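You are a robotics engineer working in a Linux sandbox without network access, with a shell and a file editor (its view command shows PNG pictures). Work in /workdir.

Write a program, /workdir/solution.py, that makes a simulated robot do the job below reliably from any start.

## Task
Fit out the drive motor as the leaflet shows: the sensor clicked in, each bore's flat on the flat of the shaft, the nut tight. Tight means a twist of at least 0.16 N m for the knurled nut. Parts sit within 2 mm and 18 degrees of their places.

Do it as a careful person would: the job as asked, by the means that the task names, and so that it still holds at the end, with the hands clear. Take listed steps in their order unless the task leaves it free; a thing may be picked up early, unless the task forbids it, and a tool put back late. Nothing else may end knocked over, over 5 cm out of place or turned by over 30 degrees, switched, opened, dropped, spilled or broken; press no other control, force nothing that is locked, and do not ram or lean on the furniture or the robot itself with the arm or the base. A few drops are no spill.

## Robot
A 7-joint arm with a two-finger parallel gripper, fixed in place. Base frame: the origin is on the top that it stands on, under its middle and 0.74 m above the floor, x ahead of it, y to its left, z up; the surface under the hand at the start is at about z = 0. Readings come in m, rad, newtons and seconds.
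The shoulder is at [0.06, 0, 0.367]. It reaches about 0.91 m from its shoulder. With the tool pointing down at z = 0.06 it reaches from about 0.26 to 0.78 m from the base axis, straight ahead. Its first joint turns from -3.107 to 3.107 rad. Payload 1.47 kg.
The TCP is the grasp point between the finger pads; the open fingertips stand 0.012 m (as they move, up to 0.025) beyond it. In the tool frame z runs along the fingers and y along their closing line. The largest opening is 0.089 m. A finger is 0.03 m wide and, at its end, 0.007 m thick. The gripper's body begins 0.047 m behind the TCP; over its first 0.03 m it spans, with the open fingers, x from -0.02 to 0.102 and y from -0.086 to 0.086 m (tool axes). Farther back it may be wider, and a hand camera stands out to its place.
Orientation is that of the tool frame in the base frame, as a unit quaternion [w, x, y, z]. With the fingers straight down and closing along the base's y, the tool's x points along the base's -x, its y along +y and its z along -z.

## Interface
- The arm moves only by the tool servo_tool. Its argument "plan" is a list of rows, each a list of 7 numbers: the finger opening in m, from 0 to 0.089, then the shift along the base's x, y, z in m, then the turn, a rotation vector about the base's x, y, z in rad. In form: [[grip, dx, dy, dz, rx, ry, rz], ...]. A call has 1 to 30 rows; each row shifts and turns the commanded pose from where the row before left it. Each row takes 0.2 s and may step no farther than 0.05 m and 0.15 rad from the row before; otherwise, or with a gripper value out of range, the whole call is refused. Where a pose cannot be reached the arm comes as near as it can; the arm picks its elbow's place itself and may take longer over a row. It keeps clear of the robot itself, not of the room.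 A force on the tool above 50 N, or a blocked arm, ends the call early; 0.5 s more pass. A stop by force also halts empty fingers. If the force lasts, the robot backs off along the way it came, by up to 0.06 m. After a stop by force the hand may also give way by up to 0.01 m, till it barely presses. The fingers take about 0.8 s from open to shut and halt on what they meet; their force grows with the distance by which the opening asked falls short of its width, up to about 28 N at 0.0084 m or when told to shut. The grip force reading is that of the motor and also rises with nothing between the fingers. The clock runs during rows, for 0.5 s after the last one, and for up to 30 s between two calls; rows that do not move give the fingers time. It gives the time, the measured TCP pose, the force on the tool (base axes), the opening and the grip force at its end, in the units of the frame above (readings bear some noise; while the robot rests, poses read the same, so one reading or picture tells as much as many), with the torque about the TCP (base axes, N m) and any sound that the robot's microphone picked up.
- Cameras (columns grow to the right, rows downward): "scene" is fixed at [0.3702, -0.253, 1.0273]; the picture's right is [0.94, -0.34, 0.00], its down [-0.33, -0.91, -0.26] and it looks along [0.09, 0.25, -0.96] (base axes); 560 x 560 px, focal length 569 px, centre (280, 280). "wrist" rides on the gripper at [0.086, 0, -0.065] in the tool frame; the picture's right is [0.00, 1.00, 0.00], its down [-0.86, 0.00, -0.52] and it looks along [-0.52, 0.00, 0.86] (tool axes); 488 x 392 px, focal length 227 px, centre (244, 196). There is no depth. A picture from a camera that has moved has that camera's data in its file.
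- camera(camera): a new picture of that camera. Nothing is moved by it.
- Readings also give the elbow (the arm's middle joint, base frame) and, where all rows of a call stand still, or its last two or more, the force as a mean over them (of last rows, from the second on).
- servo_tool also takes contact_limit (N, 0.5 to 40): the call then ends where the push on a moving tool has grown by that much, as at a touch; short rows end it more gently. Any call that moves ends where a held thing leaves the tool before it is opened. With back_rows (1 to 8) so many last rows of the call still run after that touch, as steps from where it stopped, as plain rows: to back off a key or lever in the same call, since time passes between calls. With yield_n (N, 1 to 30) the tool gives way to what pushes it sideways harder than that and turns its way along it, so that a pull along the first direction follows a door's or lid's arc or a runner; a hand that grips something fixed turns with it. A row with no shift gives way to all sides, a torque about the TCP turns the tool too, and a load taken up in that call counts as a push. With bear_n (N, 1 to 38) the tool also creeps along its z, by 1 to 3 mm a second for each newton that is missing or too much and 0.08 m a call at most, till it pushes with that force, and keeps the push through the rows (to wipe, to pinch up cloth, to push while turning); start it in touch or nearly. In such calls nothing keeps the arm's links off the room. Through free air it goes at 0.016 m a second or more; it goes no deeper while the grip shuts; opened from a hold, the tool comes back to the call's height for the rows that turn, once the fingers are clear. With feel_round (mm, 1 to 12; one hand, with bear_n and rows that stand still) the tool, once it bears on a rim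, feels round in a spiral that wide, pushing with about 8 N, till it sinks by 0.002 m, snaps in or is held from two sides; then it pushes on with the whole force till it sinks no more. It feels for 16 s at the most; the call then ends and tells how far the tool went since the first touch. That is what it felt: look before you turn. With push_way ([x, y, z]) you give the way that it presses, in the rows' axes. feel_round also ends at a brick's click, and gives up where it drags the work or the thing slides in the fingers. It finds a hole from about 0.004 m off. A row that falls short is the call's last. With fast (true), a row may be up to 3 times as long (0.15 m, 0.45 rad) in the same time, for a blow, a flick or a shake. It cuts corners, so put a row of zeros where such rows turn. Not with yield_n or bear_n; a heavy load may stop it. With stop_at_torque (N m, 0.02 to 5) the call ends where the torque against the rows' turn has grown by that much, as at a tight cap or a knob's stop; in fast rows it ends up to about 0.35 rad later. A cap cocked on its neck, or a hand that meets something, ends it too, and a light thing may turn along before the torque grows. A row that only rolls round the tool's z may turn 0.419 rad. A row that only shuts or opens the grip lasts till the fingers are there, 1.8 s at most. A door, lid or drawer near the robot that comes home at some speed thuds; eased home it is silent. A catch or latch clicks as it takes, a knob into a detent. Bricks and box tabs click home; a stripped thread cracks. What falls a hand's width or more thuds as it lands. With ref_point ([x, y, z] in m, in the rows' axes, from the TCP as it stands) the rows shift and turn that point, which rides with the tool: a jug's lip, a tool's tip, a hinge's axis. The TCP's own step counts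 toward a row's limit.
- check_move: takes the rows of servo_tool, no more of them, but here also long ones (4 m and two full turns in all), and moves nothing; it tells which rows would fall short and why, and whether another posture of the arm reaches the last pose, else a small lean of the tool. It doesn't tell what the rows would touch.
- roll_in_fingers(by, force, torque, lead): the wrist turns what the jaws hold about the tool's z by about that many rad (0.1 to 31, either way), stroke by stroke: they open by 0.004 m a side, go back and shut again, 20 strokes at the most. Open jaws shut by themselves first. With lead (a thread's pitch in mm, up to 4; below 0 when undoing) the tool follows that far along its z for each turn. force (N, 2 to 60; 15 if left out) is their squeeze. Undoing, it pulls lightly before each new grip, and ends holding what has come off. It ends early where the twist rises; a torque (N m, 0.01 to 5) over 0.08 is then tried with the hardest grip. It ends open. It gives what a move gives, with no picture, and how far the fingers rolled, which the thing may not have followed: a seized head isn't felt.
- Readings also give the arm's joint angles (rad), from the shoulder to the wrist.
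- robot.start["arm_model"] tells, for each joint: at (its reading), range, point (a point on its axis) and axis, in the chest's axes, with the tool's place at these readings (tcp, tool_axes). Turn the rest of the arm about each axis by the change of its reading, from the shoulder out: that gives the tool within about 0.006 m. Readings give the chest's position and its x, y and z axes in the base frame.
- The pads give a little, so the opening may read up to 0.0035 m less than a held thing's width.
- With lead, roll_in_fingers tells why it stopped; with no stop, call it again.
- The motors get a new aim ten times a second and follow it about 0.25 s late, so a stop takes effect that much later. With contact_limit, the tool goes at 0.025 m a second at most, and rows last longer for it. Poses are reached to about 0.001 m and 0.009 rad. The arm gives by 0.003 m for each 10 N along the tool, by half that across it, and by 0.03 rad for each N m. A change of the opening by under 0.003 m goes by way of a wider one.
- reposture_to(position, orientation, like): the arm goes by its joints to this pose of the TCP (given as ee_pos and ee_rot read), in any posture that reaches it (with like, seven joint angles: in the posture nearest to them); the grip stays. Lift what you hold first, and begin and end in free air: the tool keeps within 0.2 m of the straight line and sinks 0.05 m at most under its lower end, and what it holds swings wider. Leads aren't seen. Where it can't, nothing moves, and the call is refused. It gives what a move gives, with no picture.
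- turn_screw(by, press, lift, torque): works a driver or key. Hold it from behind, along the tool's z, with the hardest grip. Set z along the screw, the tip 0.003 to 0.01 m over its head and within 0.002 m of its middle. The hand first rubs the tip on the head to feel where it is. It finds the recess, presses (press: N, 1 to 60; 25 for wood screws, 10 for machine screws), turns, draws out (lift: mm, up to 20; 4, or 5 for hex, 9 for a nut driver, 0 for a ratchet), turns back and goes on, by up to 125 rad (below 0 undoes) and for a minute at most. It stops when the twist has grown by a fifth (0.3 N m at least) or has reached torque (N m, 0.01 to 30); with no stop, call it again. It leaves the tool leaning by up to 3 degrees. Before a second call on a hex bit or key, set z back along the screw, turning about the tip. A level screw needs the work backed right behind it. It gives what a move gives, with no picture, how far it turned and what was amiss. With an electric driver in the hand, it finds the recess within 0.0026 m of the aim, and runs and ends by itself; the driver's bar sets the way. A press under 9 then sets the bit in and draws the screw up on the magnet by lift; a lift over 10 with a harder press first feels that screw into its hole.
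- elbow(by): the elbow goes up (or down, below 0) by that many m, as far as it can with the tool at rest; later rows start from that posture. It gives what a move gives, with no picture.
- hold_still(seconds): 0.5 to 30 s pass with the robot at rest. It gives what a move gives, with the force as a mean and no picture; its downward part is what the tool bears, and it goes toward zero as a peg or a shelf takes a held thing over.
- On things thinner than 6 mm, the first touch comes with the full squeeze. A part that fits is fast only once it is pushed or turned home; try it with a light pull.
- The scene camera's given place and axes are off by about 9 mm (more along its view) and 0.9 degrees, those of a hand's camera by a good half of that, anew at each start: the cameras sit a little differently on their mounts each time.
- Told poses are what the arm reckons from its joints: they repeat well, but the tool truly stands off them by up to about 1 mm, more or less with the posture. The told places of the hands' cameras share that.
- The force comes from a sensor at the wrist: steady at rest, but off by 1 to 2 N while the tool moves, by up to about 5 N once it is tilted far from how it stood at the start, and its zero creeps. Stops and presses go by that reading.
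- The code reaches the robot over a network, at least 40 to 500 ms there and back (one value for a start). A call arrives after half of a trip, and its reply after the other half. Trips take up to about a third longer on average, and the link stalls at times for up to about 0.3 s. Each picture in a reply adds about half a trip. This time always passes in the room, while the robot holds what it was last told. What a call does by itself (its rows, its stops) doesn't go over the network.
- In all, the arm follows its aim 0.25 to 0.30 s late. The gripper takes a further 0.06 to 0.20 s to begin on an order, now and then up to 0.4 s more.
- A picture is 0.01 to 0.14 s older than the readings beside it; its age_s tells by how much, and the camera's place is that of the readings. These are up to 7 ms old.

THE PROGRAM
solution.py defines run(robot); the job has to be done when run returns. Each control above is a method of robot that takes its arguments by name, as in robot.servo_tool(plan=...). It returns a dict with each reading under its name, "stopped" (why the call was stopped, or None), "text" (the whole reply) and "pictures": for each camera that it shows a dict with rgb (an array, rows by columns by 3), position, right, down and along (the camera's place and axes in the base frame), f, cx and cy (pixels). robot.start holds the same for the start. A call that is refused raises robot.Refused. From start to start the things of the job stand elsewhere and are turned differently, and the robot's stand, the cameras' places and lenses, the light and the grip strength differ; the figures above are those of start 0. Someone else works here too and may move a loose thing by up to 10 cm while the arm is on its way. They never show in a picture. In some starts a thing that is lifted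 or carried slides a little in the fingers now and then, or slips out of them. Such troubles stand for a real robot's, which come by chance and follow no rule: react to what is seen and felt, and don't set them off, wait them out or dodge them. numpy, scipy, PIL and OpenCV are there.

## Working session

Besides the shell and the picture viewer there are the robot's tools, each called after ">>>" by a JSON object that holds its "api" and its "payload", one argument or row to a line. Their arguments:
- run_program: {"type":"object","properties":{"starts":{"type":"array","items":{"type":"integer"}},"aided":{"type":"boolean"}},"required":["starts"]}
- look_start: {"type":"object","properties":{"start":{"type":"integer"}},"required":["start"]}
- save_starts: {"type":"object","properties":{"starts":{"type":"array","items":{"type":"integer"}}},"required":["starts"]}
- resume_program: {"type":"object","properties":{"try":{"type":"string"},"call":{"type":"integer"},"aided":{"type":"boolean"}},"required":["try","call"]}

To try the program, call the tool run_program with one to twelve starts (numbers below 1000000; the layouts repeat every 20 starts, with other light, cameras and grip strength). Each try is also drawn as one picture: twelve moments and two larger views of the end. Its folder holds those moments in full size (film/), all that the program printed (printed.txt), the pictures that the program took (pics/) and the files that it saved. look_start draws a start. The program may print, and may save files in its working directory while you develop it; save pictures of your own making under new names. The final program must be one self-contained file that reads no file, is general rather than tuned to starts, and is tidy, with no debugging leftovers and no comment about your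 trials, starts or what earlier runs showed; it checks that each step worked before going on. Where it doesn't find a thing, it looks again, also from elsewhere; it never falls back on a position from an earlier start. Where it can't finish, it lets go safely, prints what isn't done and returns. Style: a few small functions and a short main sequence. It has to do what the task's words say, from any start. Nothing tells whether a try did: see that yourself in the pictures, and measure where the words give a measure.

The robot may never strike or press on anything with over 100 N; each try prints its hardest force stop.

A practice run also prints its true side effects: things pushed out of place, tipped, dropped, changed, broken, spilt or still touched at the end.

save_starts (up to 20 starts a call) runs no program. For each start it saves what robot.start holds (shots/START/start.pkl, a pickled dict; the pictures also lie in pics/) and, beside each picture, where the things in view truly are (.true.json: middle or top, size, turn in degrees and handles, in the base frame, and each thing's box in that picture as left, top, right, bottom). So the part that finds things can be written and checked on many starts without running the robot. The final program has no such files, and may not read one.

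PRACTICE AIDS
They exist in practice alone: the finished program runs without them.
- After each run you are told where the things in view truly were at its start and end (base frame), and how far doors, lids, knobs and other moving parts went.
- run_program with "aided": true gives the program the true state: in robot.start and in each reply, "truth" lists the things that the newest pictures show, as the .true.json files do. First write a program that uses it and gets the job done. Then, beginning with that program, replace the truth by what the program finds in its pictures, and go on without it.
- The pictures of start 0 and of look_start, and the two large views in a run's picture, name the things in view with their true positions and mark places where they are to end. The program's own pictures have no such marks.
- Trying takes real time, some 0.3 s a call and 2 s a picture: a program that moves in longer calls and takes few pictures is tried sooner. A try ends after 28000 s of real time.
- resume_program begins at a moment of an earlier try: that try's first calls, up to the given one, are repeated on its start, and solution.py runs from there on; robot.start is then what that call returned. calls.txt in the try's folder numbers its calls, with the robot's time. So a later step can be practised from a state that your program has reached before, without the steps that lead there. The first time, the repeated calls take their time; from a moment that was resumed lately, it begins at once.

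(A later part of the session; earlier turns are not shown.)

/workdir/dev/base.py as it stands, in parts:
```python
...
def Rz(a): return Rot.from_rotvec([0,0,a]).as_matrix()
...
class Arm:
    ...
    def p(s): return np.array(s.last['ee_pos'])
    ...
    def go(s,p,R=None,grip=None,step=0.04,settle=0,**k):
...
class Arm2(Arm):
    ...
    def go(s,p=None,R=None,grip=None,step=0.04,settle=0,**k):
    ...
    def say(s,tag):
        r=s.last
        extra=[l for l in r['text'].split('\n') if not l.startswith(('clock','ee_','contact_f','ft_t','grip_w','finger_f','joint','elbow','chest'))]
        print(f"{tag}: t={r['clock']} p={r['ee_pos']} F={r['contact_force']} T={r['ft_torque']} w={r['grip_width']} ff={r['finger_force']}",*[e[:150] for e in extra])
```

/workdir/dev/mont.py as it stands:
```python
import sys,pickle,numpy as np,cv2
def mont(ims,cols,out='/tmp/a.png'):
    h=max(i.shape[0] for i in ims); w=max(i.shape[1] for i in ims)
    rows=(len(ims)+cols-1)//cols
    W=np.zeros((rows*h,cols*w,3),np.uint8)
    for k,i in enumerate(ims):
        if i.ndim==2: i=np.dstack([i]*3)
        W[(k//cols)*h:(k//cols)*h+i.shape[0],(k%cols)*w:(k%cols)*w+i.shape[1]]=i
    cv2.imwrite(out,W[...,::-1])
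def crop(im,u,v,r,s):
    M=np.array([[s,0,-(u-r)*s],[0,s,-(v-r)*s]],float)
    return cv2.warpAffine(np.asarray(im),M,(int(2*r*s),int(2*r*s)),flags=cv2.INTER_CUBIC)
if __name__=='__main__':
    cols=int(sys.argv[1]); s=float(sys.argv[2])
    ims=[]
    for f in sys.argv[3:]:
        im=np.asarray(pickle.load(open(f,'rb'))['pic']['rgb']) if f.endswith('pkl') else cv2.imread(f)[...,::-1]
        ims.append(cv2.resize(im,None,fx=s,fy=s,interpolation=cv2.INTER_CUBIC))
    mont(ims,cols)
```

```bash
cd /workdir; cat runs/007_start15/printed.txt | cut -c1-260
```

```text
speed sensor grip: t=12.7 p=[0.4355, 0.0689, 0.0367] F=[0.0, 0.1, 0.1] T=[-0.01, 0.01, 0.0] w=0.0161 ff=27.3 mean force: [-0.04, 0.02, 0.09]
lifted: t=16.9 p=[0.4357, 0.069, 0.2809] F=[-0.1, 0.1, 0.0] T=[-0.02, -0.01, 0.0] w=0.0161 ff=27.7 mean force: [-0.46, -0.09, 0.19]
   truth speed sensor [ 0.0217 -0.0214  0.11  ] -45.0 0 [0.098, 0.121]
down: t=25.9 p=[0.4471, -0.1208, 0.1219] F=[0.1, 0.5, 0.7] T=[-0.05, -0.05, 0.0] w=0.0161 ff=27.9 heard: snap stopped in row 9: the force on the tool changed by as much as was asked; the commanded pose now lies on the row's line, as far along as the tool got
   truth speed sensor [ 0.0217 -0.0214  0.097 ] -45.0 0 [0.085, 0.108]
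push: t=29.2 p=[0.4472, -0.1209, 0.1219] F=[-7.4, 4.7, 19.6] T=[0.1, 0.22, -0.03] w=0.0161 ff=28.1
   truth speed sensor [ 0.0217 -0.0214  0.097 ] -45.0 0 [0.085, 0.108]
open: t=33.0 p=[0.4471, -0.1208, 0.1219] F=[-0.1, -0.2, -0.4] T=[0.03, -0.02, 0.0] w=0.0279 ff=0.0 mean force: [-0.08, 0.05, 0.02]
   truth speed sensor [ 0.0217 -0.0214  0.097 ] -45.0 0 [0.085, 0.108]
shaft spacer grip: t=45.0 p=[0.3651, 0.1542, 0.0269] F=[0.1, 0.2, -0.3] T=[-0.02, 0.02, 0.0] w=0.0195 ff=27.9 mean force: [-0.01, 0.06, -0.12]
lifted: t=48.8 p=[0.3651, 0.1538, 0.2801] F=[0.1, 0.0, -0.5] T=[0.0, 0.02, -0.01] w=0.0195 ff=28.0 mean force: [-0.4, -0.36, -0.04]
   truth shaft spacer [-0.0004  0.0006  0.203 ] 178.0 0 [0.198, 0.208]
down: t=58.7 p=[0.4247, -0.0991, 0.1491] F=[1.2, 2.5, 0.6] T=[0.08, -0.03, 0.0] w=0.0195 ff=27.9
   truth shaft spacer [-0.0004  0.0006  0.127 ] 178.0 0 [0.122, 0.132]
open: t=61.8 p=[0.4243, -0.1001, 0.1487] F=[-0.2, -0.1, 0.0] T=[0.01, -0.03, -0.01] w=0.0316 ff=0.0 mean force: [0.19, 0.41, -0.06]
   truth shaft spacer [-0.0004  0.0006  0.093 ] 179.0 0 [0.088, 0.098]
magnet disc grip: t=74.1 p=[0.4941, -0.357, 0.0304] F=[0.0, 0.0, -0.2] T=[0.0, 0.0, -0.01] w=0.0239 ff=28.2 mean force: [-0.01, 0.05, -0.15]
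lifted: t=78.1 p=[0.4939, -0.3569, 0.281] F=[0.2, 0.1, -0.2] T=[-0.01, 0.03, -0.01] w=0.0239 ff=27.5 mean force: [-0.22, 0.15, 0.16]
   truth magnet disc [-0.0004 -0.0004  0.204 ] -45.0 0 [0.198, 0.211]
down: t=90.0 p=[0.4246, -0.0983, 0.1485] F=[0.9, 3.1, 0.9] T=[0.08, -0.04, 0.0] w=0.0239 ff=27.8
   truth magnet disc [-0.0004  0.0006  0.125 ] -45.0 0 [0.118, 0.131]
open: t=93.2 p=[0.4241, -0.0991, 0.1486] F=[0.1, -0.2, -0.1] T=[0.03, 0.02, 0.0] w=0.0357 ff=0.1 mean force: [0.34, 0.41, -0.15]
   truth magnet disc [-0.0004  0.0006  0.105 ] -45.0 0 [0.098, 0.111]
cooling fan grip: t=106.0 p=[0.6842, -0.1773, 0.0382] F=[0.0, 0.0, 0.3] T=[0.01, -0.01, -0.01] w=0.0236 ff=27.4 mean force: [0.05, -0.01, 0.17]
lifted: t=109.9 p=[0.6843, -0.1774, 0.2805] F=[0.3, -0.2, -0.4] T=[0.02, 0.04, -0.01] w=0.0236 ff=28.2 mean force: [-0.19, -0.05, 0.08]
   truth cooling fan [-0.0014 -0.0004  0.208 ] -45.0 0 [0.198, 0.218]
down: t=121.3 p=[0.4248, -0.0989, 0.1494] F=[1.3, 3.0, 0.3] T=[0.06, 0.0, -0.01] w=0.0236 ff=27.8 stopped in row 22: the force on the tool changed by as much as was asked; the commanded pose now lies on the row's line, as far along as the tool got
   truth cooling fan [-0.0004  0.0006  0.121 ] -45.0 0 [0.111, 0.131]
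open: t=124.4 p=[0.4244, -0.0996, 0.1493] F=[0.1, -0.1, -0.2] T=[0.01, 0.02, 0.0] w=0.0357 ff=0.0 mean force: [0.36, 0.33, -0.09]
   truth cooling fan [-0.0004  0.0006  0.121 ] -45.0 0 [0.111, 0.131]
iron flywheel grip: t=136.2 p=[0.2998, -0.1893, 0.0408] F=[0.5, 0.0, 1.7] T=[0.11, -0.18, -0.03] w=0.0295 ff=27.8 mean force: [0.75, 0.34, 0.45]
lifted: t=140.3 p=[0.2994, -0.1887, 0.2801] F=[0.1, 0.1, -6.2] T=[-0.02, 0.02, 0.0] w=0.0295 ff=27.5 mean force: [-0.11, 0.3, -5.47]
   truth iron flywheel [-0.0014  0.0006  0.21  ] -45.0 1 [0.196, 0.223]
down: t=150.8 p=[0.4241, -0.0994, 0.172] F=[-0.1, -0.1, -5.9] T=[0.02, 0.03, 0.0] w=0.0295 ff=27.9 stopped in row 18: the force on the tool changed by as much as was asked; the commanded pose now lies on the row's line, as far along as the tool got
   truth iron flywheel [-0.0004  0.0006  0.143 ] -45.0 0 [0.131, 0.155]
open: t=154.1 p=[0.4242, -0.0994, 0.172] F=[-0.1, -0.1, -0.3] T=[0.02, 0.0, 0.0] w=0.0425 ff=0.1 mean force: [0.12, -0.04, -1.2]
   truth iron flywheel [-0.0004  0.0006  0.143 ] -45.0 0 [0.131, 0.155]
belt pulley grip: t=168.0 p=[0.3151, 0.0081, 0.0294] F=[0.6, -0.1, -0.1] T=[0.02, 0.07, -0.01] w=0.0276 ff=27.9 mean force: [0.25, -0.04, 0.06]
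lifted: t=172.1 p=[0.3151, 0.0077, 0.2805] F=[0.2, -0.3, -0.9] T=[0.03, 0.03, 0.0] w=0.0276 ff=27.8 mean force: [-0.41, -0.17, -0.44]
   truth belt pulley [-0.0004 -0.0004  0.208 ] -44.0 0 [0.198, 0.218]
down: t=183.3 p=[0.4245, -0.0984, 0.184] F=[0.1, 0.7, 0.2] T=[0.01, -0.01, -0.01] w=0.0276 ff=28.0 stopped in row 12: the force on the tool changed by as much as was asked; the commanded pose now lies on the row's line, as far along as the tool got
   truth belt pulley [-0.0004  0.0006  0.165 ] -44.0 0 [0.155, 0.175]
open: t=186.6 p=[0.4242, -0.0993, 0.1839] F=[0.2, 0.1, -0.4] T=[-0.02, 0.04, 0.0] w=0.04 ff=0.0 mean force: [0.33, 0.11, -0.25]
   truth belt pulley [-0.0004  0.0006  0.165 ] -44.0 0 [0.155, 0.175]
thrust washer grip: t=199.6 p=[0.5435, -0.2896, 0.0352] F=[0.3, -0.1, 0.0] T=[0.02, 0.06, 0.0] w=0.0257 ff=27.4 mean force: [0.3, -0.11, -0.19]
lifted: t=203.4 p=[0.5435, -0.29, 0.2804] F=[0.0, -0.3, -0.1] T=[0.04, 0.01, -0.01] w=0.0257 ff=27.7 mean force: [-0.08, 0.14, 0.02]
   truth thrust washer [ 0.0006 -0.0004  0.2   ] -29.0 0 [0.198, 0.202]
down: t=210.0 p=[0.4237, -0.0993, 0.2159] F=[-0.1, 0.3, 0.4] T=[0.03, 0.05, 0.0] w=0.0257 ff=27.9 stopped in row 4: the force on the tool changed by as much as was asked; the commanded pose now lies on the row's line, as far along as the tool got
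   truth thrust washer [ 0.0006 -0.0004  0.195 ] -29.0 0 [0.193, 0.197]
open: t=213.2 p=[0.4237, -0.0993, 0.2159] F=[0.1, -0.2, -0.1] T=[0.02, 0.02, -0.01] w=0.0375 ff=0.1 mean force: [0.11, 0.03, -0.19]
   truth thrust washer [-0.0004  0.0006  0.177 ] -41.0 0 [0.175, 0.179]
knurled nut grip: t=224.5 p=[0.5054, 0.0009, 0.0278] F=[0.0, -0.1, -0.4] T=[-0.01, 0.01, 0.0] w=0.0295 ff=28.0 mean force: [0.18, -0.16, -0.26]
lifted: t=228.3 p=[0.5046, 0.001, 0.2802] F=[0.0, 0.2, -1.1] T=[-0.04, 0.0, -0.01] w=0.0295 ff=28.0 mean force: [-0.31, 0.01, -0.53]
   truth knurled nut [-0.0004 -0.0004  0.205 ] 106.0 0 [0.198, 0.212]
down: t=234.6 p=[0.4245, -0.0987, 0.215] F=[0.1, 0.5, 0.8] T=[0.01, 0.0, 0.01] w=0.0295 ff=28.0 stopped in row 5: the force on the tool changed by as much as was asked; the commanded pose now lies on the row's line, as far along as the tool got
   truth knurled nut [-0.0004  0.0006  0.194 ] 106.0 0 [0.187, 0.201]
clock: 298.7
ee_pos: [0.4247, -0.0984, 0.2122]
ee_rot: [0.003, -0.038, 0.999, -0.007]
contact_force: [0.1, -0.2, -0.3]
mean force: [0.01, 0.0, -0.44]
ft_torque: [0.03, 0.01, -0.01]
grip_width: 0.045
finger_force: 0.0
joint angles: [-0.368, -0.127, 0.11, 2.548, 0.003, 0.71, 2.803]
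elbow: [0.076, -0.0001, 0.6639]
chest position: [0.0001, 0.0002, 0.367]
chest axes: [[1.0, 0.0, 0.0], [0.0, 1.0, 0.0], [0.0, 0.0, 1.0]]
fingers rolled: 18.5
strokes: 7
   truth knurled nut [-0.0004  0.0006  0.191 ] 127.0 0 [0.184, 0.198]
open: t=301.2 p=[0.4247, -0.0984, 0.2122] F=[0.1, 0.1, -0.6] T=[-0.02, 0.02, 0.0] w=0.0415 ff=0.0 mean force: [-0.03, -0.05, -0.48]
   truth knurled nut [-0.0004  0.0006  0.191 ] 127.0 0 [0.184, 0.198]
```

```bash
cd /workdir; python3 -c "
import sys; sys.path.insert(0,'dev')
from mont import *
import glob
ims=[crop(pickle.load(open(f,'rb'))['pic']['rgb'],240,215,60,3) for f in sorted(glob.glob('runs/007_start15/d_*held*'))]
ims+=[crop(pickle.load(open(f,'rb'))['pic']['rgb'],240,205,90,2) for f in sorted(glob.glob('runs/007_start15/d_*open*'))]
mont(ims,4)
"
```

```text
(no output)
```

View /tmp/a.png

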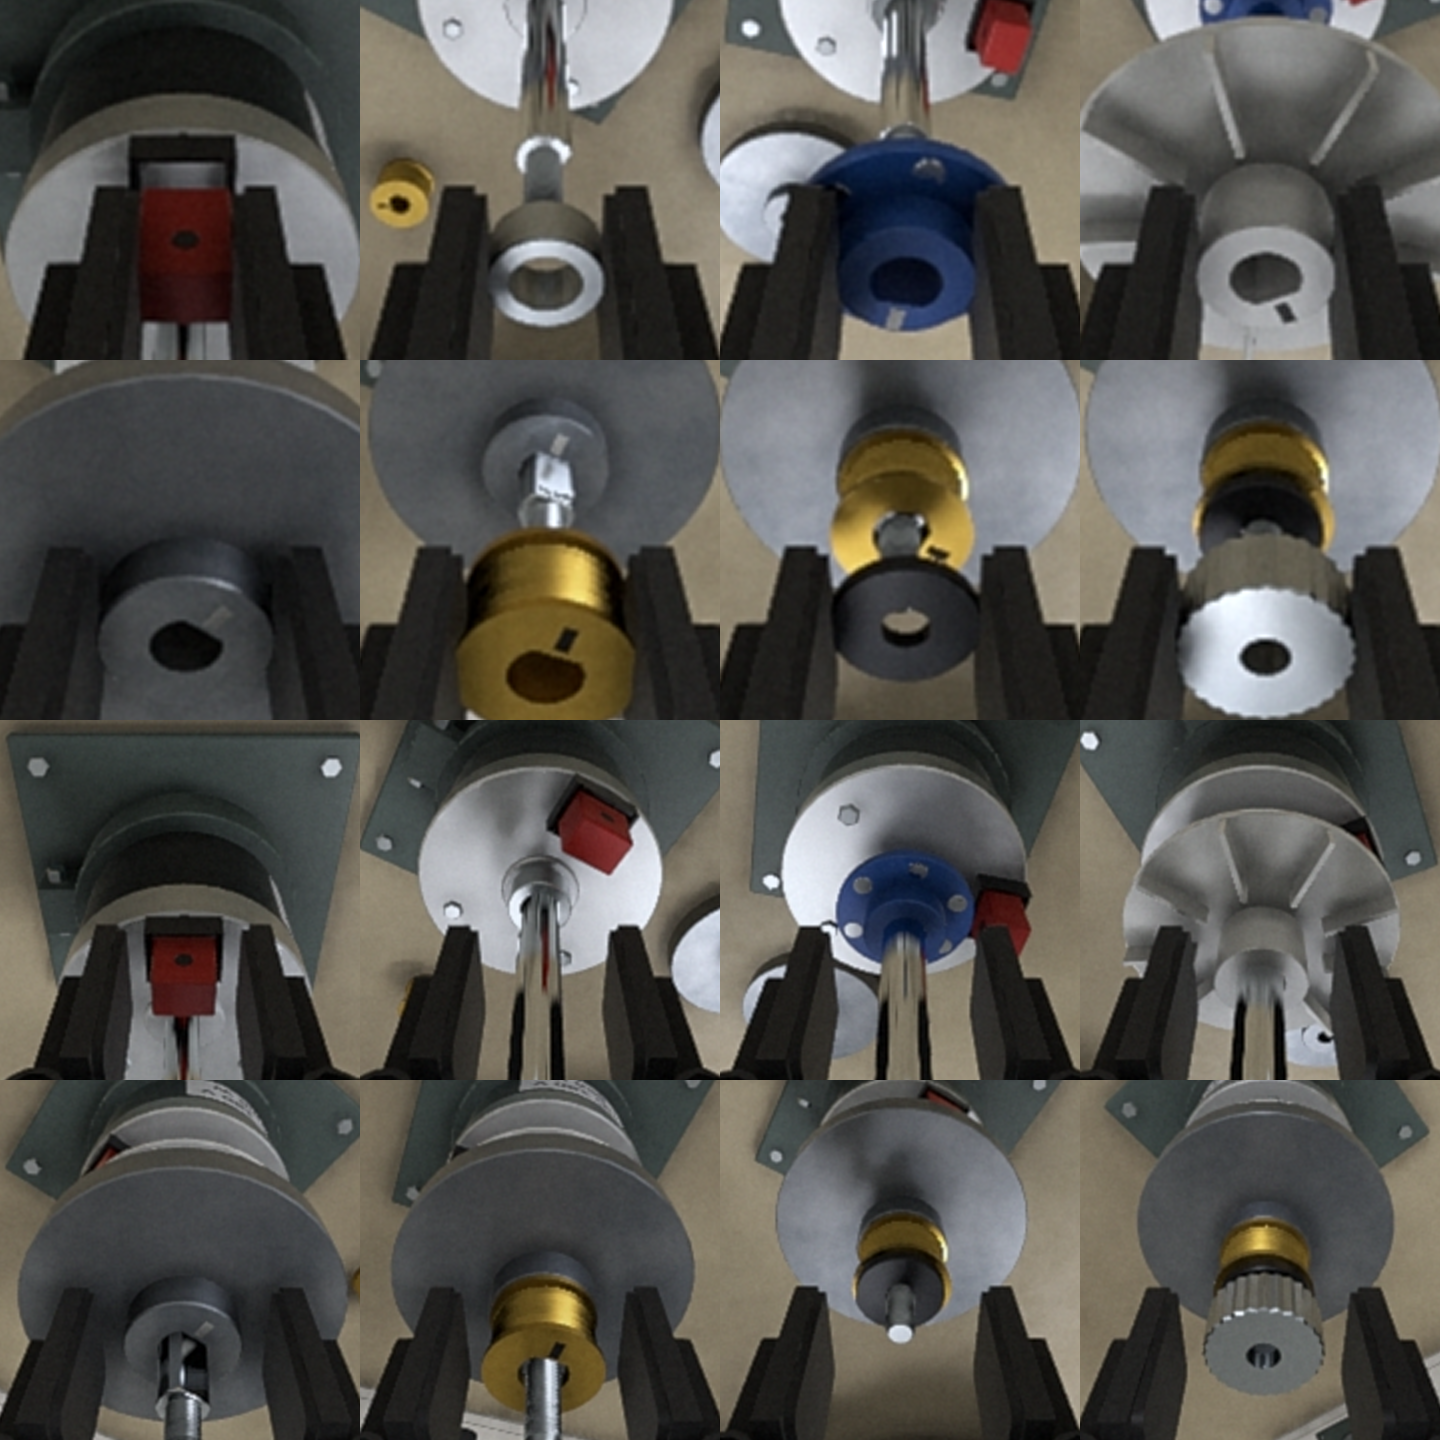

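```bash
cd /workdir; awk '{printf "%s:%s:%s ", $1,$2,substr($4,1,3)} END{print ""}' runs/007_start15/calls.txt
cat dev/base.py > solution.py; cat >> solution.py <<'EOF'
def run(robot):
    a=Arm2(robot); a.grip=0.0
    m=np.array([0.42435,-0.09961,0.0]); U=np.array([0,0,1.]); n='magnet disc'; h=0.0305
    def truth():
        r=robot.camera(camera='wrist')
        for t in r['truth']:
            if t['name']==n: print('   truth rel tcp',np.round(np.array(t['centre'])-a.p,4),t['yaw'],t['tilt'])
    R0=a.cR
    for mode in ('plain','yield','feel'):
      for off,dy in (((0.001,0),0),((0,-0.0015),0),((-0.002,0),0),((0.003,0.001),0),((0,0),0.07),((0,0),0.15)):
        o=m+[*off,0]; R=Rz(dy)@R0
        print('==',mode,off,dy)
        a.go(o+U*(0.198+h),R,settle=1)
        if mode=='plain': a.go(o+U*(0.165+h),step=0.004,contact_limit=12)
        if mode=='yield': a.go(o+U*(0.165+h),step=0.002,contact_limit=12,yield_n=1.5)
        if mode=='feel':
            r=a.go(o+U*(0.165+h),step=0.004,contact_limit=5)
            if r['stopped']:
                a.say('touch'); a.go(settle=2,bear_n=8,feel_round=4)
        a.say('down'); print('   part at',np.round(a.p-m-U*h,4))
        a.go([*a.p[:2],0.198+h],step=0.01)
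      truth()
EOF
```

```text
1:6.0:rep 2:8.5:ser 3:8.9:cam 4:10.7:ser 5:12.7:ser 6:14.3:ser 7:16.9:ser 8:19.8:rep 9:21.9:ser 10:22.5:cam 11:23.0:cam 12:25.9:ser 13:26.4:cam 14:29.2:ser 15:29.6:cam 16:30.2:cam 17:33.0:ser 18:33.4:cam 19:33.9:cam 20:36.0:ser 21:38.2:rep 22:40.7:ser 23:41.1:cam 24:43.1:ser 25:45.0:ser 26:46.3:ser 27:48.8:ser 28:50.8:rep 29:52.5:ser 30:52.9:cam 31:53.5:cam 32:58.7:ser 33:59.1:cam 34:59.6:cam 35:61.8:ser 36:62.3:cam 37:62.8:cam 38:64.7:ser 39:67.3:rep 40:69.8:ser 41:70.3:cam 42:72.2:ser 43:74.1:ser 44:75.6:ser 45:78.1:ser 46:82.1:rep 47:83.8:ser 48:84.2:cam 49:84.9:cam 50:90.0:ser 51:90.5:cam 52:91.1:cam 53:93.2:ser 54:93.7:cam 55:94.3:cam 56:96.2:ser 57:99.4:rep 58:101.9:ser 59:102.3:cam 60:104.0:ser 61:106.0:ser 62:107.3:ser 63:109.9:ser 64:112.4:rep 65:114.2:ser 66:114.7:cam 67:115.4:cam 68:121.3:ser 69:121.7:cam 70:122.3:cam 71:124.4:ser 72:124.9:cam 73:125.4:cam 74:127.4:ser 75:129.6:rep 76:132.1:ser 77:132.6:cam 78:134.3:ser 79:136.2:ser 80:137.7:ser 81:140.3:ser 82:143.0:rep 83:144.7:ser 84:145.1:cam 85:145.7:cam 86:150.8:ser 87:151.2:cam 88:151.9:cam 89:154.1:ser 90:154.5:cam 91:155.1:cam 92:156.8:ser 93:161.2:rep 94:163.8:ser 95:164.2:cam 96:166.1:ser 97:168.0:ser 98:169.4:ser 99:172.1:ser 100:176.8:rep 101:178.6:ser 102:178.9:cam 103:179.5:cam 104:183.3:ser 105:183.7:cam 106:184.3:cam 107:186.6:ser 108:187.1:cam 109:187.7:cam 110:189.4:ser 111:192.4:rep 112:195.0:ser 113:195.4:cam 114:197.5:ser 115:199.6:ser 116:200.9:ser 117:203.4:ser 118:205.5:rep 119:207.3:ser 120:207.7:cam 121:208.2:cam 122:210.0:ser 123:210.4:cam 124:211.1:cam 125:213.2:ser 126:213.6:cam 127:214.2:cam 128:215.8:ser 129:217.5:rep 130:220.1:ser 131:220.5:cam 132:222.6:ser 133:224.5:ser 134:225.8:ser 135:228.3:ser 136:229.8:rep 137:231.6:ser 138:231.9:cam 139:232.6:cam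 140:234.6:ser 141:235.0:cam 142:235.6:cam 143:298.7:rol 144:299.1:cam 145:301.2:ser 146:301.6:cam 147:302.1:cam 148:303.6:ser 149:304.0:cam 
```

>>> {"api": "resume_program", "payload": {
  "try": "runs/007_start15",
  "call": 47,
  "aided": true
}}

```text
start 15: the program ran to its end; ended at 220 s after 60 calls; force stops 0; side effects: dm disc is still touched; picture: runs/008_start15/film.png
truly, at the start (base frame, m): shaft spacer middle [0.365, 0.154, 0.005], turned -141.0 degrees; magnet disc middle [0.494, -0.357, 0.007], turned 146.0 degrees; cooling fan middle [0.684, -0.177, 0.01], turned -114.0 degrees; iron flywheel middle [0.3, -0.189, 0.012], turned -1.0 degrees; belt pulley middle [0.315, 0.008, 0.01], turned 169.0 degrees; thrust washer middle [0.544, -0.29, 0.014], turned -45.0 degrees; speed sensor middle [0.436, 0.069, 0.012], turned -110.0 degrees; knurled nut middle [0.505, 0.001, 0.007], turned 118.0 degrees; motor leaflet middle [0.656, 0.143, 0.133], turned -44.0 degrees
truly, at the end (base frame, m): shaft spacer middle [0.424, -0.099, 0.093], turned 179.0 degrees; magnet disc middle [0.424, -0.099, 0.204], turned -38.0 degrees; cooling fan middle [0.684, -0.177, 0.01], turned -114.0 degrees; iron flywheel middle [0.3, -0.189, 0.012], turned -1.0 degrees; belt pulley middle [0.315, 0.008, 0.01], turned 169.0 degrees; thrust washer middle [0.544, -0.29, 0.014], turned -45.0 degrees; speed sensor middle [0.446, -0.121, 0.097], turned -45.0 degrees; knurled nut middle [0.505, 0.001, 0.007], turned 118.0 degrees; motor leaflet middle [0.656, 0.143, 0.133], turned -44.0 degrees
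 0.4] T=[0.06, 0.05, 0.0] w=0.0239 ff=28.2
   part at [0.0004 0.0011 0.1656]
   truth rel tcp [-0.0003 -0.0013 -0.0235] -37.0 1
== feel (0.001, 0) 0
touch: t=167.3 p=[0.4255, -0.0996, 0.202] F=[0.1, 0.6, 0.1] T=[0.01, 0.07, -0.01] w=0.0239 ff=27.9 stopped in row 9: the force on the tool changed by as much as was asked; the commanded pose now lies on the row's line, as far along as the tool got
down: t=173.2 p=[0.4244, -0.0984, 0.1474] F=[-0.4, -0.1, 0.9] T=[0.01, 0.02, 0.0] w=0.0239 ff=27.6 mean force: [0.0, 0.65, 1.87] the tool went since the first touch: [-0.0012, 0.0015, -0.0545] stopped in row 3: it sank and bears again, or is held from two sides; the commanded pose is now the measured one
   part at [0.     0.0012 0.1169]
== feel (0, -0.0015) 0
touch: t=180.0 p=[0.425, -0.1007, 0.2029] F=[0.4, 0.3, 0.0] T=[0.05, 0.08, 0.0] w=0.0239 ff=27.7 stopped in row 9: the force on the tool changed by as much as was asked; the commanded pose now lies on the row's line, as far along as the tool got
down: t=186.2 p=[0.4242, -0.0984, 0.1474] F=[-0.5, 0.3, 0.7] T=[-0.02, 0.0, -0.01] w=0.0239 ff=28.4 mean force: [-0.1, 0.61, 2.11] the tool went since the first touch: [-0.0011, 0.002, -0.0546] stopped in row 3: it sank and bears again, or is held from two sides; the commanded pose is now the measured one
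   part at [-1.000e-04  1.200e-03  1.169e-01]
== feel (-0.002, 0) 0
down: t=193.0 p=[0.424, -0.0989, 0.1963] F=[2.8, 1.4, 0.8] T=[0.08, -0.02, 0.01] w=0.0239 ff=28.0
   part at [-0.0004  0.0007  0.1658]
== feel (0.003, 0.001) 0
touch: t=197.6 p=[0.4274, -0.0987, 0.2233] F=[-0.2, -0.2, 0.5] T=[-0.03, 0.07, 0.0] w=0.0239 ff=28.1 stopped in row 3: the force on the tool changed by as much as was asked; the commanded pose now lies on the row's line, as far along as the tool got
down: t=205.2 p=[0.4246, -0.0982, 0.1473] F=[-0.5, -0.2, 0.6] T=[0.03, -0.03, 0.0] w=0.0239 ff=27.8 mean force: [-1.1, -0.42, 1.61] the tool went since the first touch: [-0.003, 0.0009, -0.0756] stopped in row 3: it sank and bears again, or is held from two sides; the commanded pose is now the measured one
   part at [0.0002 0.0014 0.1168]
== feel (0, 0) 0.07
down: t=212.0 p=[0.4247, -0.0989, 0.1951] F=[-0.1, 1.5, -0.7] T=[0.04, 0.03, -0.01] w=0.0239 ff=28.0
   part at [0.0004 0.0007 0.1646]
== feel (0, 0) 0.15
down: t=217.9 p=[0.4245, -0.0988, 0.1943] F=[0.1, 2.3, 0.4] T=[0.09, 0.0, -0.01] w=0.0239 ff=27.9
   part at [1.000e-04 8.000e-04 1.638e-01]
   truth rel tcp [-0.0004 -0.0005 -0.0234] -38.0 1
```

```bash
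cd /workdir; cat $(ls -d runs/* | tail -1)/printed.txt | cut -c1-250 | sed 's/: the force on the tool changed.*//'
```

```text
== plain (0.001, 0) 0
down: t=88.0 p=[0.4261, -0.1, 0.203] F=[-0.3, 0.5, 0.3] T=[0.02, 0.04, -0.01] w=0.0239 ff=27.6 stopped in row 9
   part at [ 0.0017 -0.0004  0.1725]
== plain (0, -0.0015) 0
down: t=93.8 p=[0.4247, -0.1006, 0.2032] F=[-0.6, 0.9, 1.4] T=[0.02, 0.01, 0.0] w=0.0239 ff=27.7 stopped in row 9
   part at [ 0.0004 -0.001   0.1727]
== plain (-0.002, 0) 0
down: t=99.5 p=[0.4242, -0.0985, 0.1959] F=[3.9, 3.0, 0.4] T=[0.13, -0.05, 0.0] w=0.0239 ff=27.7
   part at [-1.000e-04  1.100e-03  1.654e-01]
== plain (0.003, 0.001) 0
down: t=104.3 p=[0.4276, -0.0992, 0.2222] F=[0.2, 0.0, -0.3] T=[0.0, 0.03, -0.01] w=0.0239 ff=27.9 stopped in row 4
   part at [0.0032 0.0004 0.1917]
== plain (0, 0) 0.07
down: t=109.6 p=[0.4246, -0.0986, 0.1963] F=[1.0, 2.5, 0.6] T=[0.06, 0.03, 0.0] w=0.0239 ff=28.0
   part at [0.0002 0.001  0.1658]
== plain (0, 0) 0.15
down: t=115.3 p=[0.4249, -0.0982, 0.1949] F=[0.3, 2.5, 0.8] T=[0.12, 0.03, -0.01] w=0.0239 ff=27.5
   part at [0.0005 0.0014 0.1644]
   truth rel tcp [-0.0003 -0.0009 -0.0235] -37.0 2
== yield (0.001, 0) 0
down: t=123.7 p=[0.4251, -0.0986, 0.1957] F=[-1.0, 3.8, 1.2] T=[0.04, 0.06, -0.01] w=0.0239 ff=28.2
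   part at [0.0007 0.001  0.1652]
== yield (0, -0.0015) 0
down: t=131.3 p=[0.4254, -0.1008, 0.2029] F=[-0.5, 0.2, 1.1] T=[0.02, 0.06, 0.0] w=0.0239 ff=28.4 stopped in row 17
   part at [ 0.001  -0.0012  0.1724]
== yield (-0.002, 0) 0
down: t=138.6 p=[0.4245, -0.0985, 0.1966] F=[3.2, 1.8, 1.0] T=[0.07, -0.07, 0.0] w=0.0239 ff=27.5
   part at [1.000e-04 1.100e-03 1.661e-01]
== yield (0.003, 0.001) 0
down: t=145.9 p=[0.4253, -0.0983, 0.1958] F=[-1.9, 1.4, 0.8] T=[0.06, 0.09, 0.0] w=0.0239 ff=27.6
   part at [0.001  0.0013 0.1653]
== yield (0, 0) 0.07
down: t=153.4 p=[0.4252, -0.1007, 0.2029] F=[-0.2, 0.1, 0.9] T=[0.0, 0.04, 0.01] w=0.0239 ff=27.9 stopped in row 17
   part at [ 0.0009 -0.0011  0.1724]
== yield (0, 0) 0.15
down: t=160.7 p=[0.4247, -0.0985, 0.1961] F=[1.2, 2.4, 0.4] T=[0.06, 0.05, 0.0] w=0.0239 ff=28.2
   part at [0.0004 0.0011 0.1656]
   truth rel tcp [-0.0003 -0.0013 -0.0235] -37.0 1
== feel (0.001, 0) 0
touch: t=167.3 p=[0.4255, -0.0996, 0.202] F=[0.1, 0.6, 0.1] T=[0.01, 0.07, -0.01] w=0.0239 ff=27.9 stopped in row 9
down: t=173.2 p=[0.4244, -0.0984, 0.1474] F=[-0.4, -0.1, 0.9] T=[0.01, 0.02, 0.0] w=0.0239 ff=27.6 mean force: [0.0, 0.65, 1.87] the tool went since the first touch: [-0.0012, 0.0015, -0.0545] stopped in row 3: it sank and bears again, or is held fro
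   part at [0.     0.0012 0.1169]
== feel (0, -0.0015) 0
touch: t=180.0 p=[0.425, -0.1007, 0.2029] F=[0.4, 0.3, 0.0] T=[0.05, 0.08, 0.0] w=0.0239 ff=27.7 stopped in row 9
down: t=186.2 p=[0.4242, -0.0984, 0.1474] F=[-0.5, 0.3, 0.7] T=[-0.02, 0.0, -0.01] w=0.0239 ff=28.4 mean force: [-0.1, 0.61, 2.11] the tool went since the first touch: [-0.0011, 0.002, -0.0546] stopped in row 3: it sank and bears again, or is held fr
   part at [-1.000e-04  1.200e-03  1.169e-01]
== feel (-0.002, 0) 0
down: t=193.0 p=[0.424, -0.0989, 0.1963] F=[2.8, 1.4, 0.8] T=[0.08, -0.02, 0.01] w=0.0239 ff=28.0
   part at [-0.0004  0.0007  0.1658]
== feel (0.003, 0.001) 0
touch: t=197.6 p=[0.4274, -0.0987, 0.2233] F=[-0.2, -0.2, 0.5] T=[-0.03, 0.07, 0.0] w=0.0239 ff=28.1 stopped in row 3
down: t=205.2 p=[0.4246, -0.0982, 0.1473] F=[-0.5, -0.2, 0.6] T=[0.03, -0.03, 0.0] w=0.0239 ff=27.8 mean force: [-1.1, -0.42, 1.61] the tool went since the first touch: [-0.003, 0.0009, -0.0756] stopped in row 3: it sank and bears again, or is held f
   part at [0.0002 0.0014 0.1168]
== feel (0, 0) 0.07
down: t=212.0 p=[0.4247, -0.0989, 0.1951] F=[-0.1, 1.5, -0.7] T=[0.04, 0.03, -0.01] w=0.0239 ff=28.0
   part at [0.0004 0.0007 0.1646]
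== feel (0, 0) 0.15
down: t=217.9 p=[0.4245, -0.0988, 0.1943] F=[0.1, 2.3, 0.4] T=[0.09, 0.0, -0.01] w=0.0239 ff=27.9
   part at [1.000e-04 8.000e-04 1.638e-01]
   truth rel tcp [-0.0004 -0.0005 -0.0234] -38.0 1
```

```bash
cd /workdir; ls . dev runs; cat dev/base.py > solution.py; cat >> solution.py <<'EOF'
def run(robot):
    a=Arm2(robot); a.grip=0.0
    m=np.array([0.42435,-0.09961,0.0]); U=np.array([0,0,1.]); n='knurled nut'; h=0.027
    def truth():
        r=robot.camera(camera='wrist')
        for t in r['truth']:
            if t['name']==n: print('   truth',np.round(np.array(t['centre'])-m,4),t['yaw'],t['tilt'],t['foot_top_z'])
    R0=a.cR
    for off in ((0.0015,0),(0,-0.001),(-0.002,0.001),(0.003,0.001),(0,0)):
        o=m+[*off,0]
        print('==',off)
        a.go(o+U*(0.198+h),R0,settle=1)
        r=a.go(o+U*(0.18+h),step=0.003,contact_limit=6); a.say('touch'); print('   part at',np.round(a.p-m-U*h,4))
        if a.p[2]-h>0.189:
            a.go(settle=2,bear_n=8,feel_round=4)
            a.say('down'); print('   part at',np.round(a.p-m-U*h,4))
        if off!=(0,0): a.go([*a.p[:2],0.198+h],step=0.01)
    truth()
    for k in range(5):
        r=robot.roll_in_fingers(by=20,lead=1.25,torque=0.25); a.last=r; a.say('roll'); print(r['text'].split('chest axes')[1]); truth()
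        if r['stopped']: break
    r=robot.roll_in_fingers(by=3,lead=1.25,torque=0.25); a.last=r; a.say('roll'); print(r['text'].split('chest axes')[1]); truth()
    a.cp=a.p; a.cR=a.R
    a.go(grip=0,settle=2); a.say('grip')
    for k in range(4):
        r=a.go(R=Rz(-0.05)@a.cR,settle=2); a.say('twist')
    truth()
    a.go(grip=0.05,settle=2); a.go(m+U*0.3)
EOF
```

```text
.:
dev
pics
runs
shots
solution.py
start0

dev:
base.py
geo.py
mont.py
tri.py

runs:
002_start15
003_start15
004_start15
005_start15
006_start15
007_start15
008_start15
```

>>> {"api": "resume_program", "payload": {
  "try": "runs/007_start15",
  "call": 137,
  "aided": true
}}

```text
start 15: the program ran to its end; ended at 467 s after 36 calls; force stops 0; side effects: none; picture: runs/009_start15/film.png
truly, at the start (base frame, m): shaft spacer middle [0.365, 0.154, 0.005], turned -141.0 degrees; magnet disc middle [0.494, -0.357, 0.007], turned 146.0 degrees; cooling fan middle [0.684, -0.177, 0.01], turned -114.0 degrees; iron flywheel middle [0.3, -0.189, 0.012], turned -1.0 degrees; belt pulley middle [0.315, 0.008, 0.01], turned 169.0 degrees; thrust washer middle [0.544, -0.29, 0.014], turned -45.0 degrees; speed sensor middle [0.436, 0.069, 0.012], turned -110.0 degrees; knurled nut middle [0.505, 0.001, 0.007], turned 118.0 degrees; motor leaflet middle [0.656, 0.143, 0.133], turned -44.0 degrees
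truly, at the end (base frame, m): iron flywheel middle [0.424, -0.099, 0.143], turned -45.0 degrees; belt pulley middle [0.424, -0.099, 0.165], turned -44.0 degrees; knurled nut middle [0.424, -0.099, 0.187], turned 106.0 degrees; motor leaflet middle [0.656, 0.143, 0.133], turned -44.0 degrees
n force: [-0.57, 0.46, 5.89] the tool went since the first touch: [-0.004, 0.0018, -0.0063] stopped in row 3: it sank and bears again, or is held from two sides; the commanded pose is now the measured one
   part at [-0.0021  0.0016  0.1902]
   truth [-0.0004  0.0006  0.194 ] 107.0 0 [0.187, 0.201]
roll: t=346.6 p=[0.4234, -0.0981, 0.2127] F=[0.1, 0.3, -0.4] T=[-0.05, 0.01, -0.01] w=0.045 ff=0.0 mean force: [0.12, 0.32, -0.43] fingers rolled: 18.5 strokes: 7
: [[1.0, 0.0, 0.0], [0.0, 1.0, 0.0], [0.0, 0.0, 1.0]]
fingers rolled: 18.5
strokes: 7
   truth [-0.0004  0.0006  0.191 ] 126.0 0 [0.184, 0.198]
roll: t=407.6 p=[0.4233, -0.098, 0.2084] F=[0.4, 0.3, -0.5] T=[-0.05, 0.07, -0.01] w=0.045 ff=0.0 mean force: [0.23, 0.4, -0.37] fingers rolled: 15.708 strokes: 6
: [[1.0, 0.0, 0.0], [0.0, 1.0, 0.0], [0.0, 0.0, 1.0]]
fingers rolled: 15.708
strokes: 6
   truth [-0.0004  0.0006  0.188 ] -54.0 0 [0.181, 0.195]
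roll: t=441.8 p=[0.4241, -0.098, 0.2077] F=[0.5, 0.3, -0.6] T=[-0.04, 0.07, -0.02] w=0.045 ff=0.1 mean force: [0.21, -0.03, -0.59] fingers rolled: 3.421 strokes: 4 stopped: the twist at the wrist rose to the torque asked for
: [[1.0, 0.0, 0.0], [0.0, 1.0, 0.0], [0.0, 0.0, 1.0]]
fingers rolled: 3.421
strokes: 4
stopped: the twist at the wrist rose to the torque asked for
   truth [-0.0004  0.0006  0.187 ] 106.0 0 [0.18, 0.194]
roll: t=454.4 p=[0.4245, -0.0977, 0.2078] F=[0.2, 0.0, -0.7] T=[-0.01, 0.04, -0.01] w=0.045 ff=0.1 mean force: [0.23, -0.09, -0.61] fingers rolled: 0.0 strokes: 2 stopped: the twist at the wrist rose to the torque asked for
: [[1.0, 0.0, 0.0], [0.0, 1.0, 0.0], [0.0, 0.0, 1.0]]
fingers rolled: 0.0
strokes: 2
stopped: the twist at the wrist rose to the torque asked for
   truth [-0.0004  0.0006  0.187 ] 106.0 0 [0.18, 0.194]
grip: t=457.0 p=[0.4246, -0.0977, 0.2078] F=[0.4, -0.1, -0.7] T=[0.0, 0.02, -0.05] w=0.0301 ff=27.9 mean force: [0.27, -0.1, -0.57]
twist: t=458.5 p=[0.4247, -0.0977, 0.2079] F=[1.2, -0.1, -0.4] T=[0.04, 0.09, 0.31] w=0.0301 ff=28.0 mean force: [1.14, -0.28, -0.4]
twist: t=460.1 p=[0.4245, -0.0979, 0.2079] F=[-0.1, -0.8, -0.2] T=[-0.02, 0.07, 0.23] w=0.0301 ff=28.2 mean force: [0.25, -0.83, -0.24]
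twist: t=461.6 p=[0.4245, -0.0979, 0.2079] F=[-0.3, -0.9, -0.4] T=[0.01, 0.05, 0.2] w=0.0301 ff=27.9 mean force: [-0.06, -0.75, -0.29]
twist: t=463.1 p=[0.4245, -0.0979, 0.2079] F=[0.7, -0.4, -0.6] T=[0.01, 0.13, 0.14] w=0.0301 ff=27.8 mean force: [0.53, -0.47, -0.42]
   truth [-0.0004  0.0006  0.187 ] 106.0 0 [0.18, 0.194]
```

```bash
cd /workdir; cat $(ls -d runs/* | tail -1)/printed.txt | cut -c1-330 | sed 's/: the force on the tool changed.*//' | head -40
```

```text
== (0.0015, 0)
touch: t=234.4 p=[0.4258, -0.0994, 0.2209] F=[-0.4, -0.2, -0.1] T=[0.04, 0.05, 0.0] w=0.0295 ff=27.9 stopped in row 3
   part at [0.0015 0.0002 0.1939]
down: t=237.6 p=[0.4245, -0.0987, 0.2152] F=[0.8, 0.2, 0.2] T=[-0.07, -0.01, 0.01] w=0.0295 ff=27.6 mean force: [-2.52, 1.29, 5.26] the tool went since the first touch: [-0.0015, 0.0008, -0.0056] stopped in row 3: it sank and bears again, or is held from two sides; the commanded pose is now the measured one
   part at [1.000e-04 9.000e-04 1.882e-01]
== (0, -0.001)
touch: t=241.7 p=[0.4247, -0.101, 0.2229] F=[-0.5, -0.1, 0.2] T=[0.01, -0.03, 0.0] w=0.0295 ff=28.4 stopped in row 3
   part at [ 0.0004 -0.0014  0.1959]
down: t=247.0 p=[0.4234, -0.0984, 0.2166] F=[0.9, -0.3, 0.3] T=[-0.01, -0.03, -0.01] w=0.0295 ff=27.9 mean force: [-0.74, 0.01, 6.05] the tool went since the first touch: [-0.0017, 0.0028, -0.0064] stopped in row 3: it sank and bears again, or is held from two sides; the commanded pose is now the measured one
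   part at [-0.001   0.0012  0.1896]
== (-0.002, 0.001)
touch: t=251.6 p=[0.4227, -0.0983, 0.2178] F=[0.1, 0.3, 0.1] T=[0.01, 0.01, 0.01] w=0.0295 ff=27.8 stopped in row 5
   part at [-0.0016  0.0013  0.1908]
down: t=258.2 p=[0.4224, -0.0983, 0.2176] F=[0.1, 0.6, 0.0] T=[0.01, -0.04, -0.01] w=0.0295 ff=28.1 mean force: [-1.87, 0.85, 6.68] the tool went since the first touch: [-0.0002, 0.0, -0.0002] stopped in row 3: it sank and bears again, or is held from two sides; the commanded pose is now the measured one
   part at [-0.002   0.0013  0.1906]
== (0.003, 0.001)
touch: t=262.4 p=[0.4277, -0.0985, 0.2242] F=[-0.1, 0.2, -0.4] T=[-0.04, -0.01, -0.01] w=0.0295 ff=27.8 stopped in row 3
   part at [0.0034 0.0011 0.1972]
down: t=273.1 p=[0.4226, -0.0981, 0.2166] F=[0.7, 0.0, 0.1] T=[-0.04, 0.0, -0.01] w=0.0295 ff=28.3 mean force: [-0.4, -0.17, 6.43] the tool went since the first touch: [-0.0056, 0.0004, -0.0074] stopped in row 3: it sank and bears again, or is held from two sides; the commanded pose is now the measured one
   part at [-0.0018  0.0015  0.1896]
== (0, 0)
touch: t=277.2 p=[0.4247, -0.0996, 0.2233] F=[0.0, 0.0, -1.2] T=[-0.01, 0.01, -0.01] w=0.0295 ff=27.8 stopped in row 3
   part at [0.0004 0.     0.1963]
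down: t=282.8 p=[0.4222, -0.098, 0.2172] F=[-0.2, 0.0, 0.1] T=[-0.01, 0.0, 0.0] w=0.0295 ff=27.4 mean force: [-0.57, 0.46, 5.89] the tool went since the first touch: [-0.004, 0.0018, -0.0063] stopped in row 3: it sank and bears again, or is held from two sides; the commanded pose is now the measured one
   part at [-0.0021  0.0016  0.1902]
   truth [-0.0004  0.0006  0.194 ] 107.0 0 [0.187, 0.201]
roll: t=346.6 p=[0.4234, -0.0981, 0.2127] F=[0.1, 0.3, -0.4] T=[-0.05, 0.01, -0.01] w=0.045 ff=0.0 mean force: [0.12, 0.32, -0.43] fingers rolled: 18.5 strokes: 7
: [[1.0, 0.0, 0.0], [0.0, 1.0, 0.0], [0.0, 0.0, 1.0]]
fingers rolled: 18.5
strokes: 7
   truth [-0.0004  0.0006  0.191 ] 126.0 0 [0.184, 0.198]
roll: t=407.6 p=[0.4233, -0.098, 0.2084] F=[0.4, 0.3, -0.5] T=[-0.05, 0.07, -0.01] w=0.045 ff=0.0 mean force: [0.23, 0.4, -0.37] fingers rolled: 15.708 strokes: 6
: [[1.0, 0.0, 0.0], [0.0, 1.0, 0.0], [0.0, 0.0, 1.0]]
fingers rolled: 15.708
strokes: 6
   truth [-0.0004  0.0006  0.188 ] -54.0 0 [0.181, 0.195]
roll: t=441.8 p=[0.4241, -0.098, 0.2077] F=[0.5, 0.3, -0.6] T=[-0.04, 0.07, -0.02] w=0.045 ff=0.1 mean force: [0.21, -0.03, -0.59] fingers rolled: 3.421 strokes: 4 stopped: the twist at the wrist rose to the torque asked for
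: [[1.0, 0.0, 0.0], [0.0, 1.0, 0.0], [0.0, 0.0, 1.0]]
fingers rolled: 3.421
strokes: 4
```

>>> {"api": "save_starts", "payload": {
  "starts": [20,21,22,23,24,25,26,27,28,29,30,31,32,33,34,35,36,37,38,39]
}}

```text
shots/20: start.pkl, pics/000_scene.true.json, pics/000_wrist.true.json
shots/21: start.pkl, pics/000_scene.true.json, pics/000_wrist.true.json
shots/22: start.pkl, pics/000_scene.true.json, pics/000_wrist.true.json
shots/23: start.pkl, pics/000_scene.true.json, pics/000_wrist.true.json
shots/24: start.pkl, pics/000_scene.true.json, pics/000_wrist.true.json
shots/25: start.pkl, pics/000_scene.true.json, pics/000_wrist.true.json
shots/26: start.pkl, pics/000_scene.true.json, pics/000_wrist.true.json
shots/27: start.pkl, pics/000_scene.true.json, pics/000_wrist.true.json
shots/28: start.pkl, pics/000_scene.true.json, pics/000_wrist.true.json
shots/29: start.pkl, pics/000_scene.true.json, pics/000_wrist.true.json
shots/30: start.pkl, pics/000_scene.true.json, pics/000_wrist.true.json
shots/31: start.pkl, pics/000_scene.true.json, pics/000_wrist.true.json
shots/32: start.pkl, pics/000_scene.true.json, pics/000_wrist.true.json
shots/33: start.pkl, pics/000_scene.true.json, pics/000_wrist.true.json
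shots/34: start.pkl, pics/000_scene.true.json, pics/000_wrist.true.json
shots/35: start.pkl, pics/000_scene.true.json, pics/000_wrist.true.json
shots/36: start.pkl, pics/000_scene.true.json, pics/000_wrist.true.json
shots/37: start.pkl, pics/000_scene.true.json, pics/000_wrist.true.json
shots/38: start.pkl, pics/000_scene.true.json, pics/000_wrist.true.json
shots/39: start.pkl, pics/000_scene.true.json, pics/000_wrist.true.json
```

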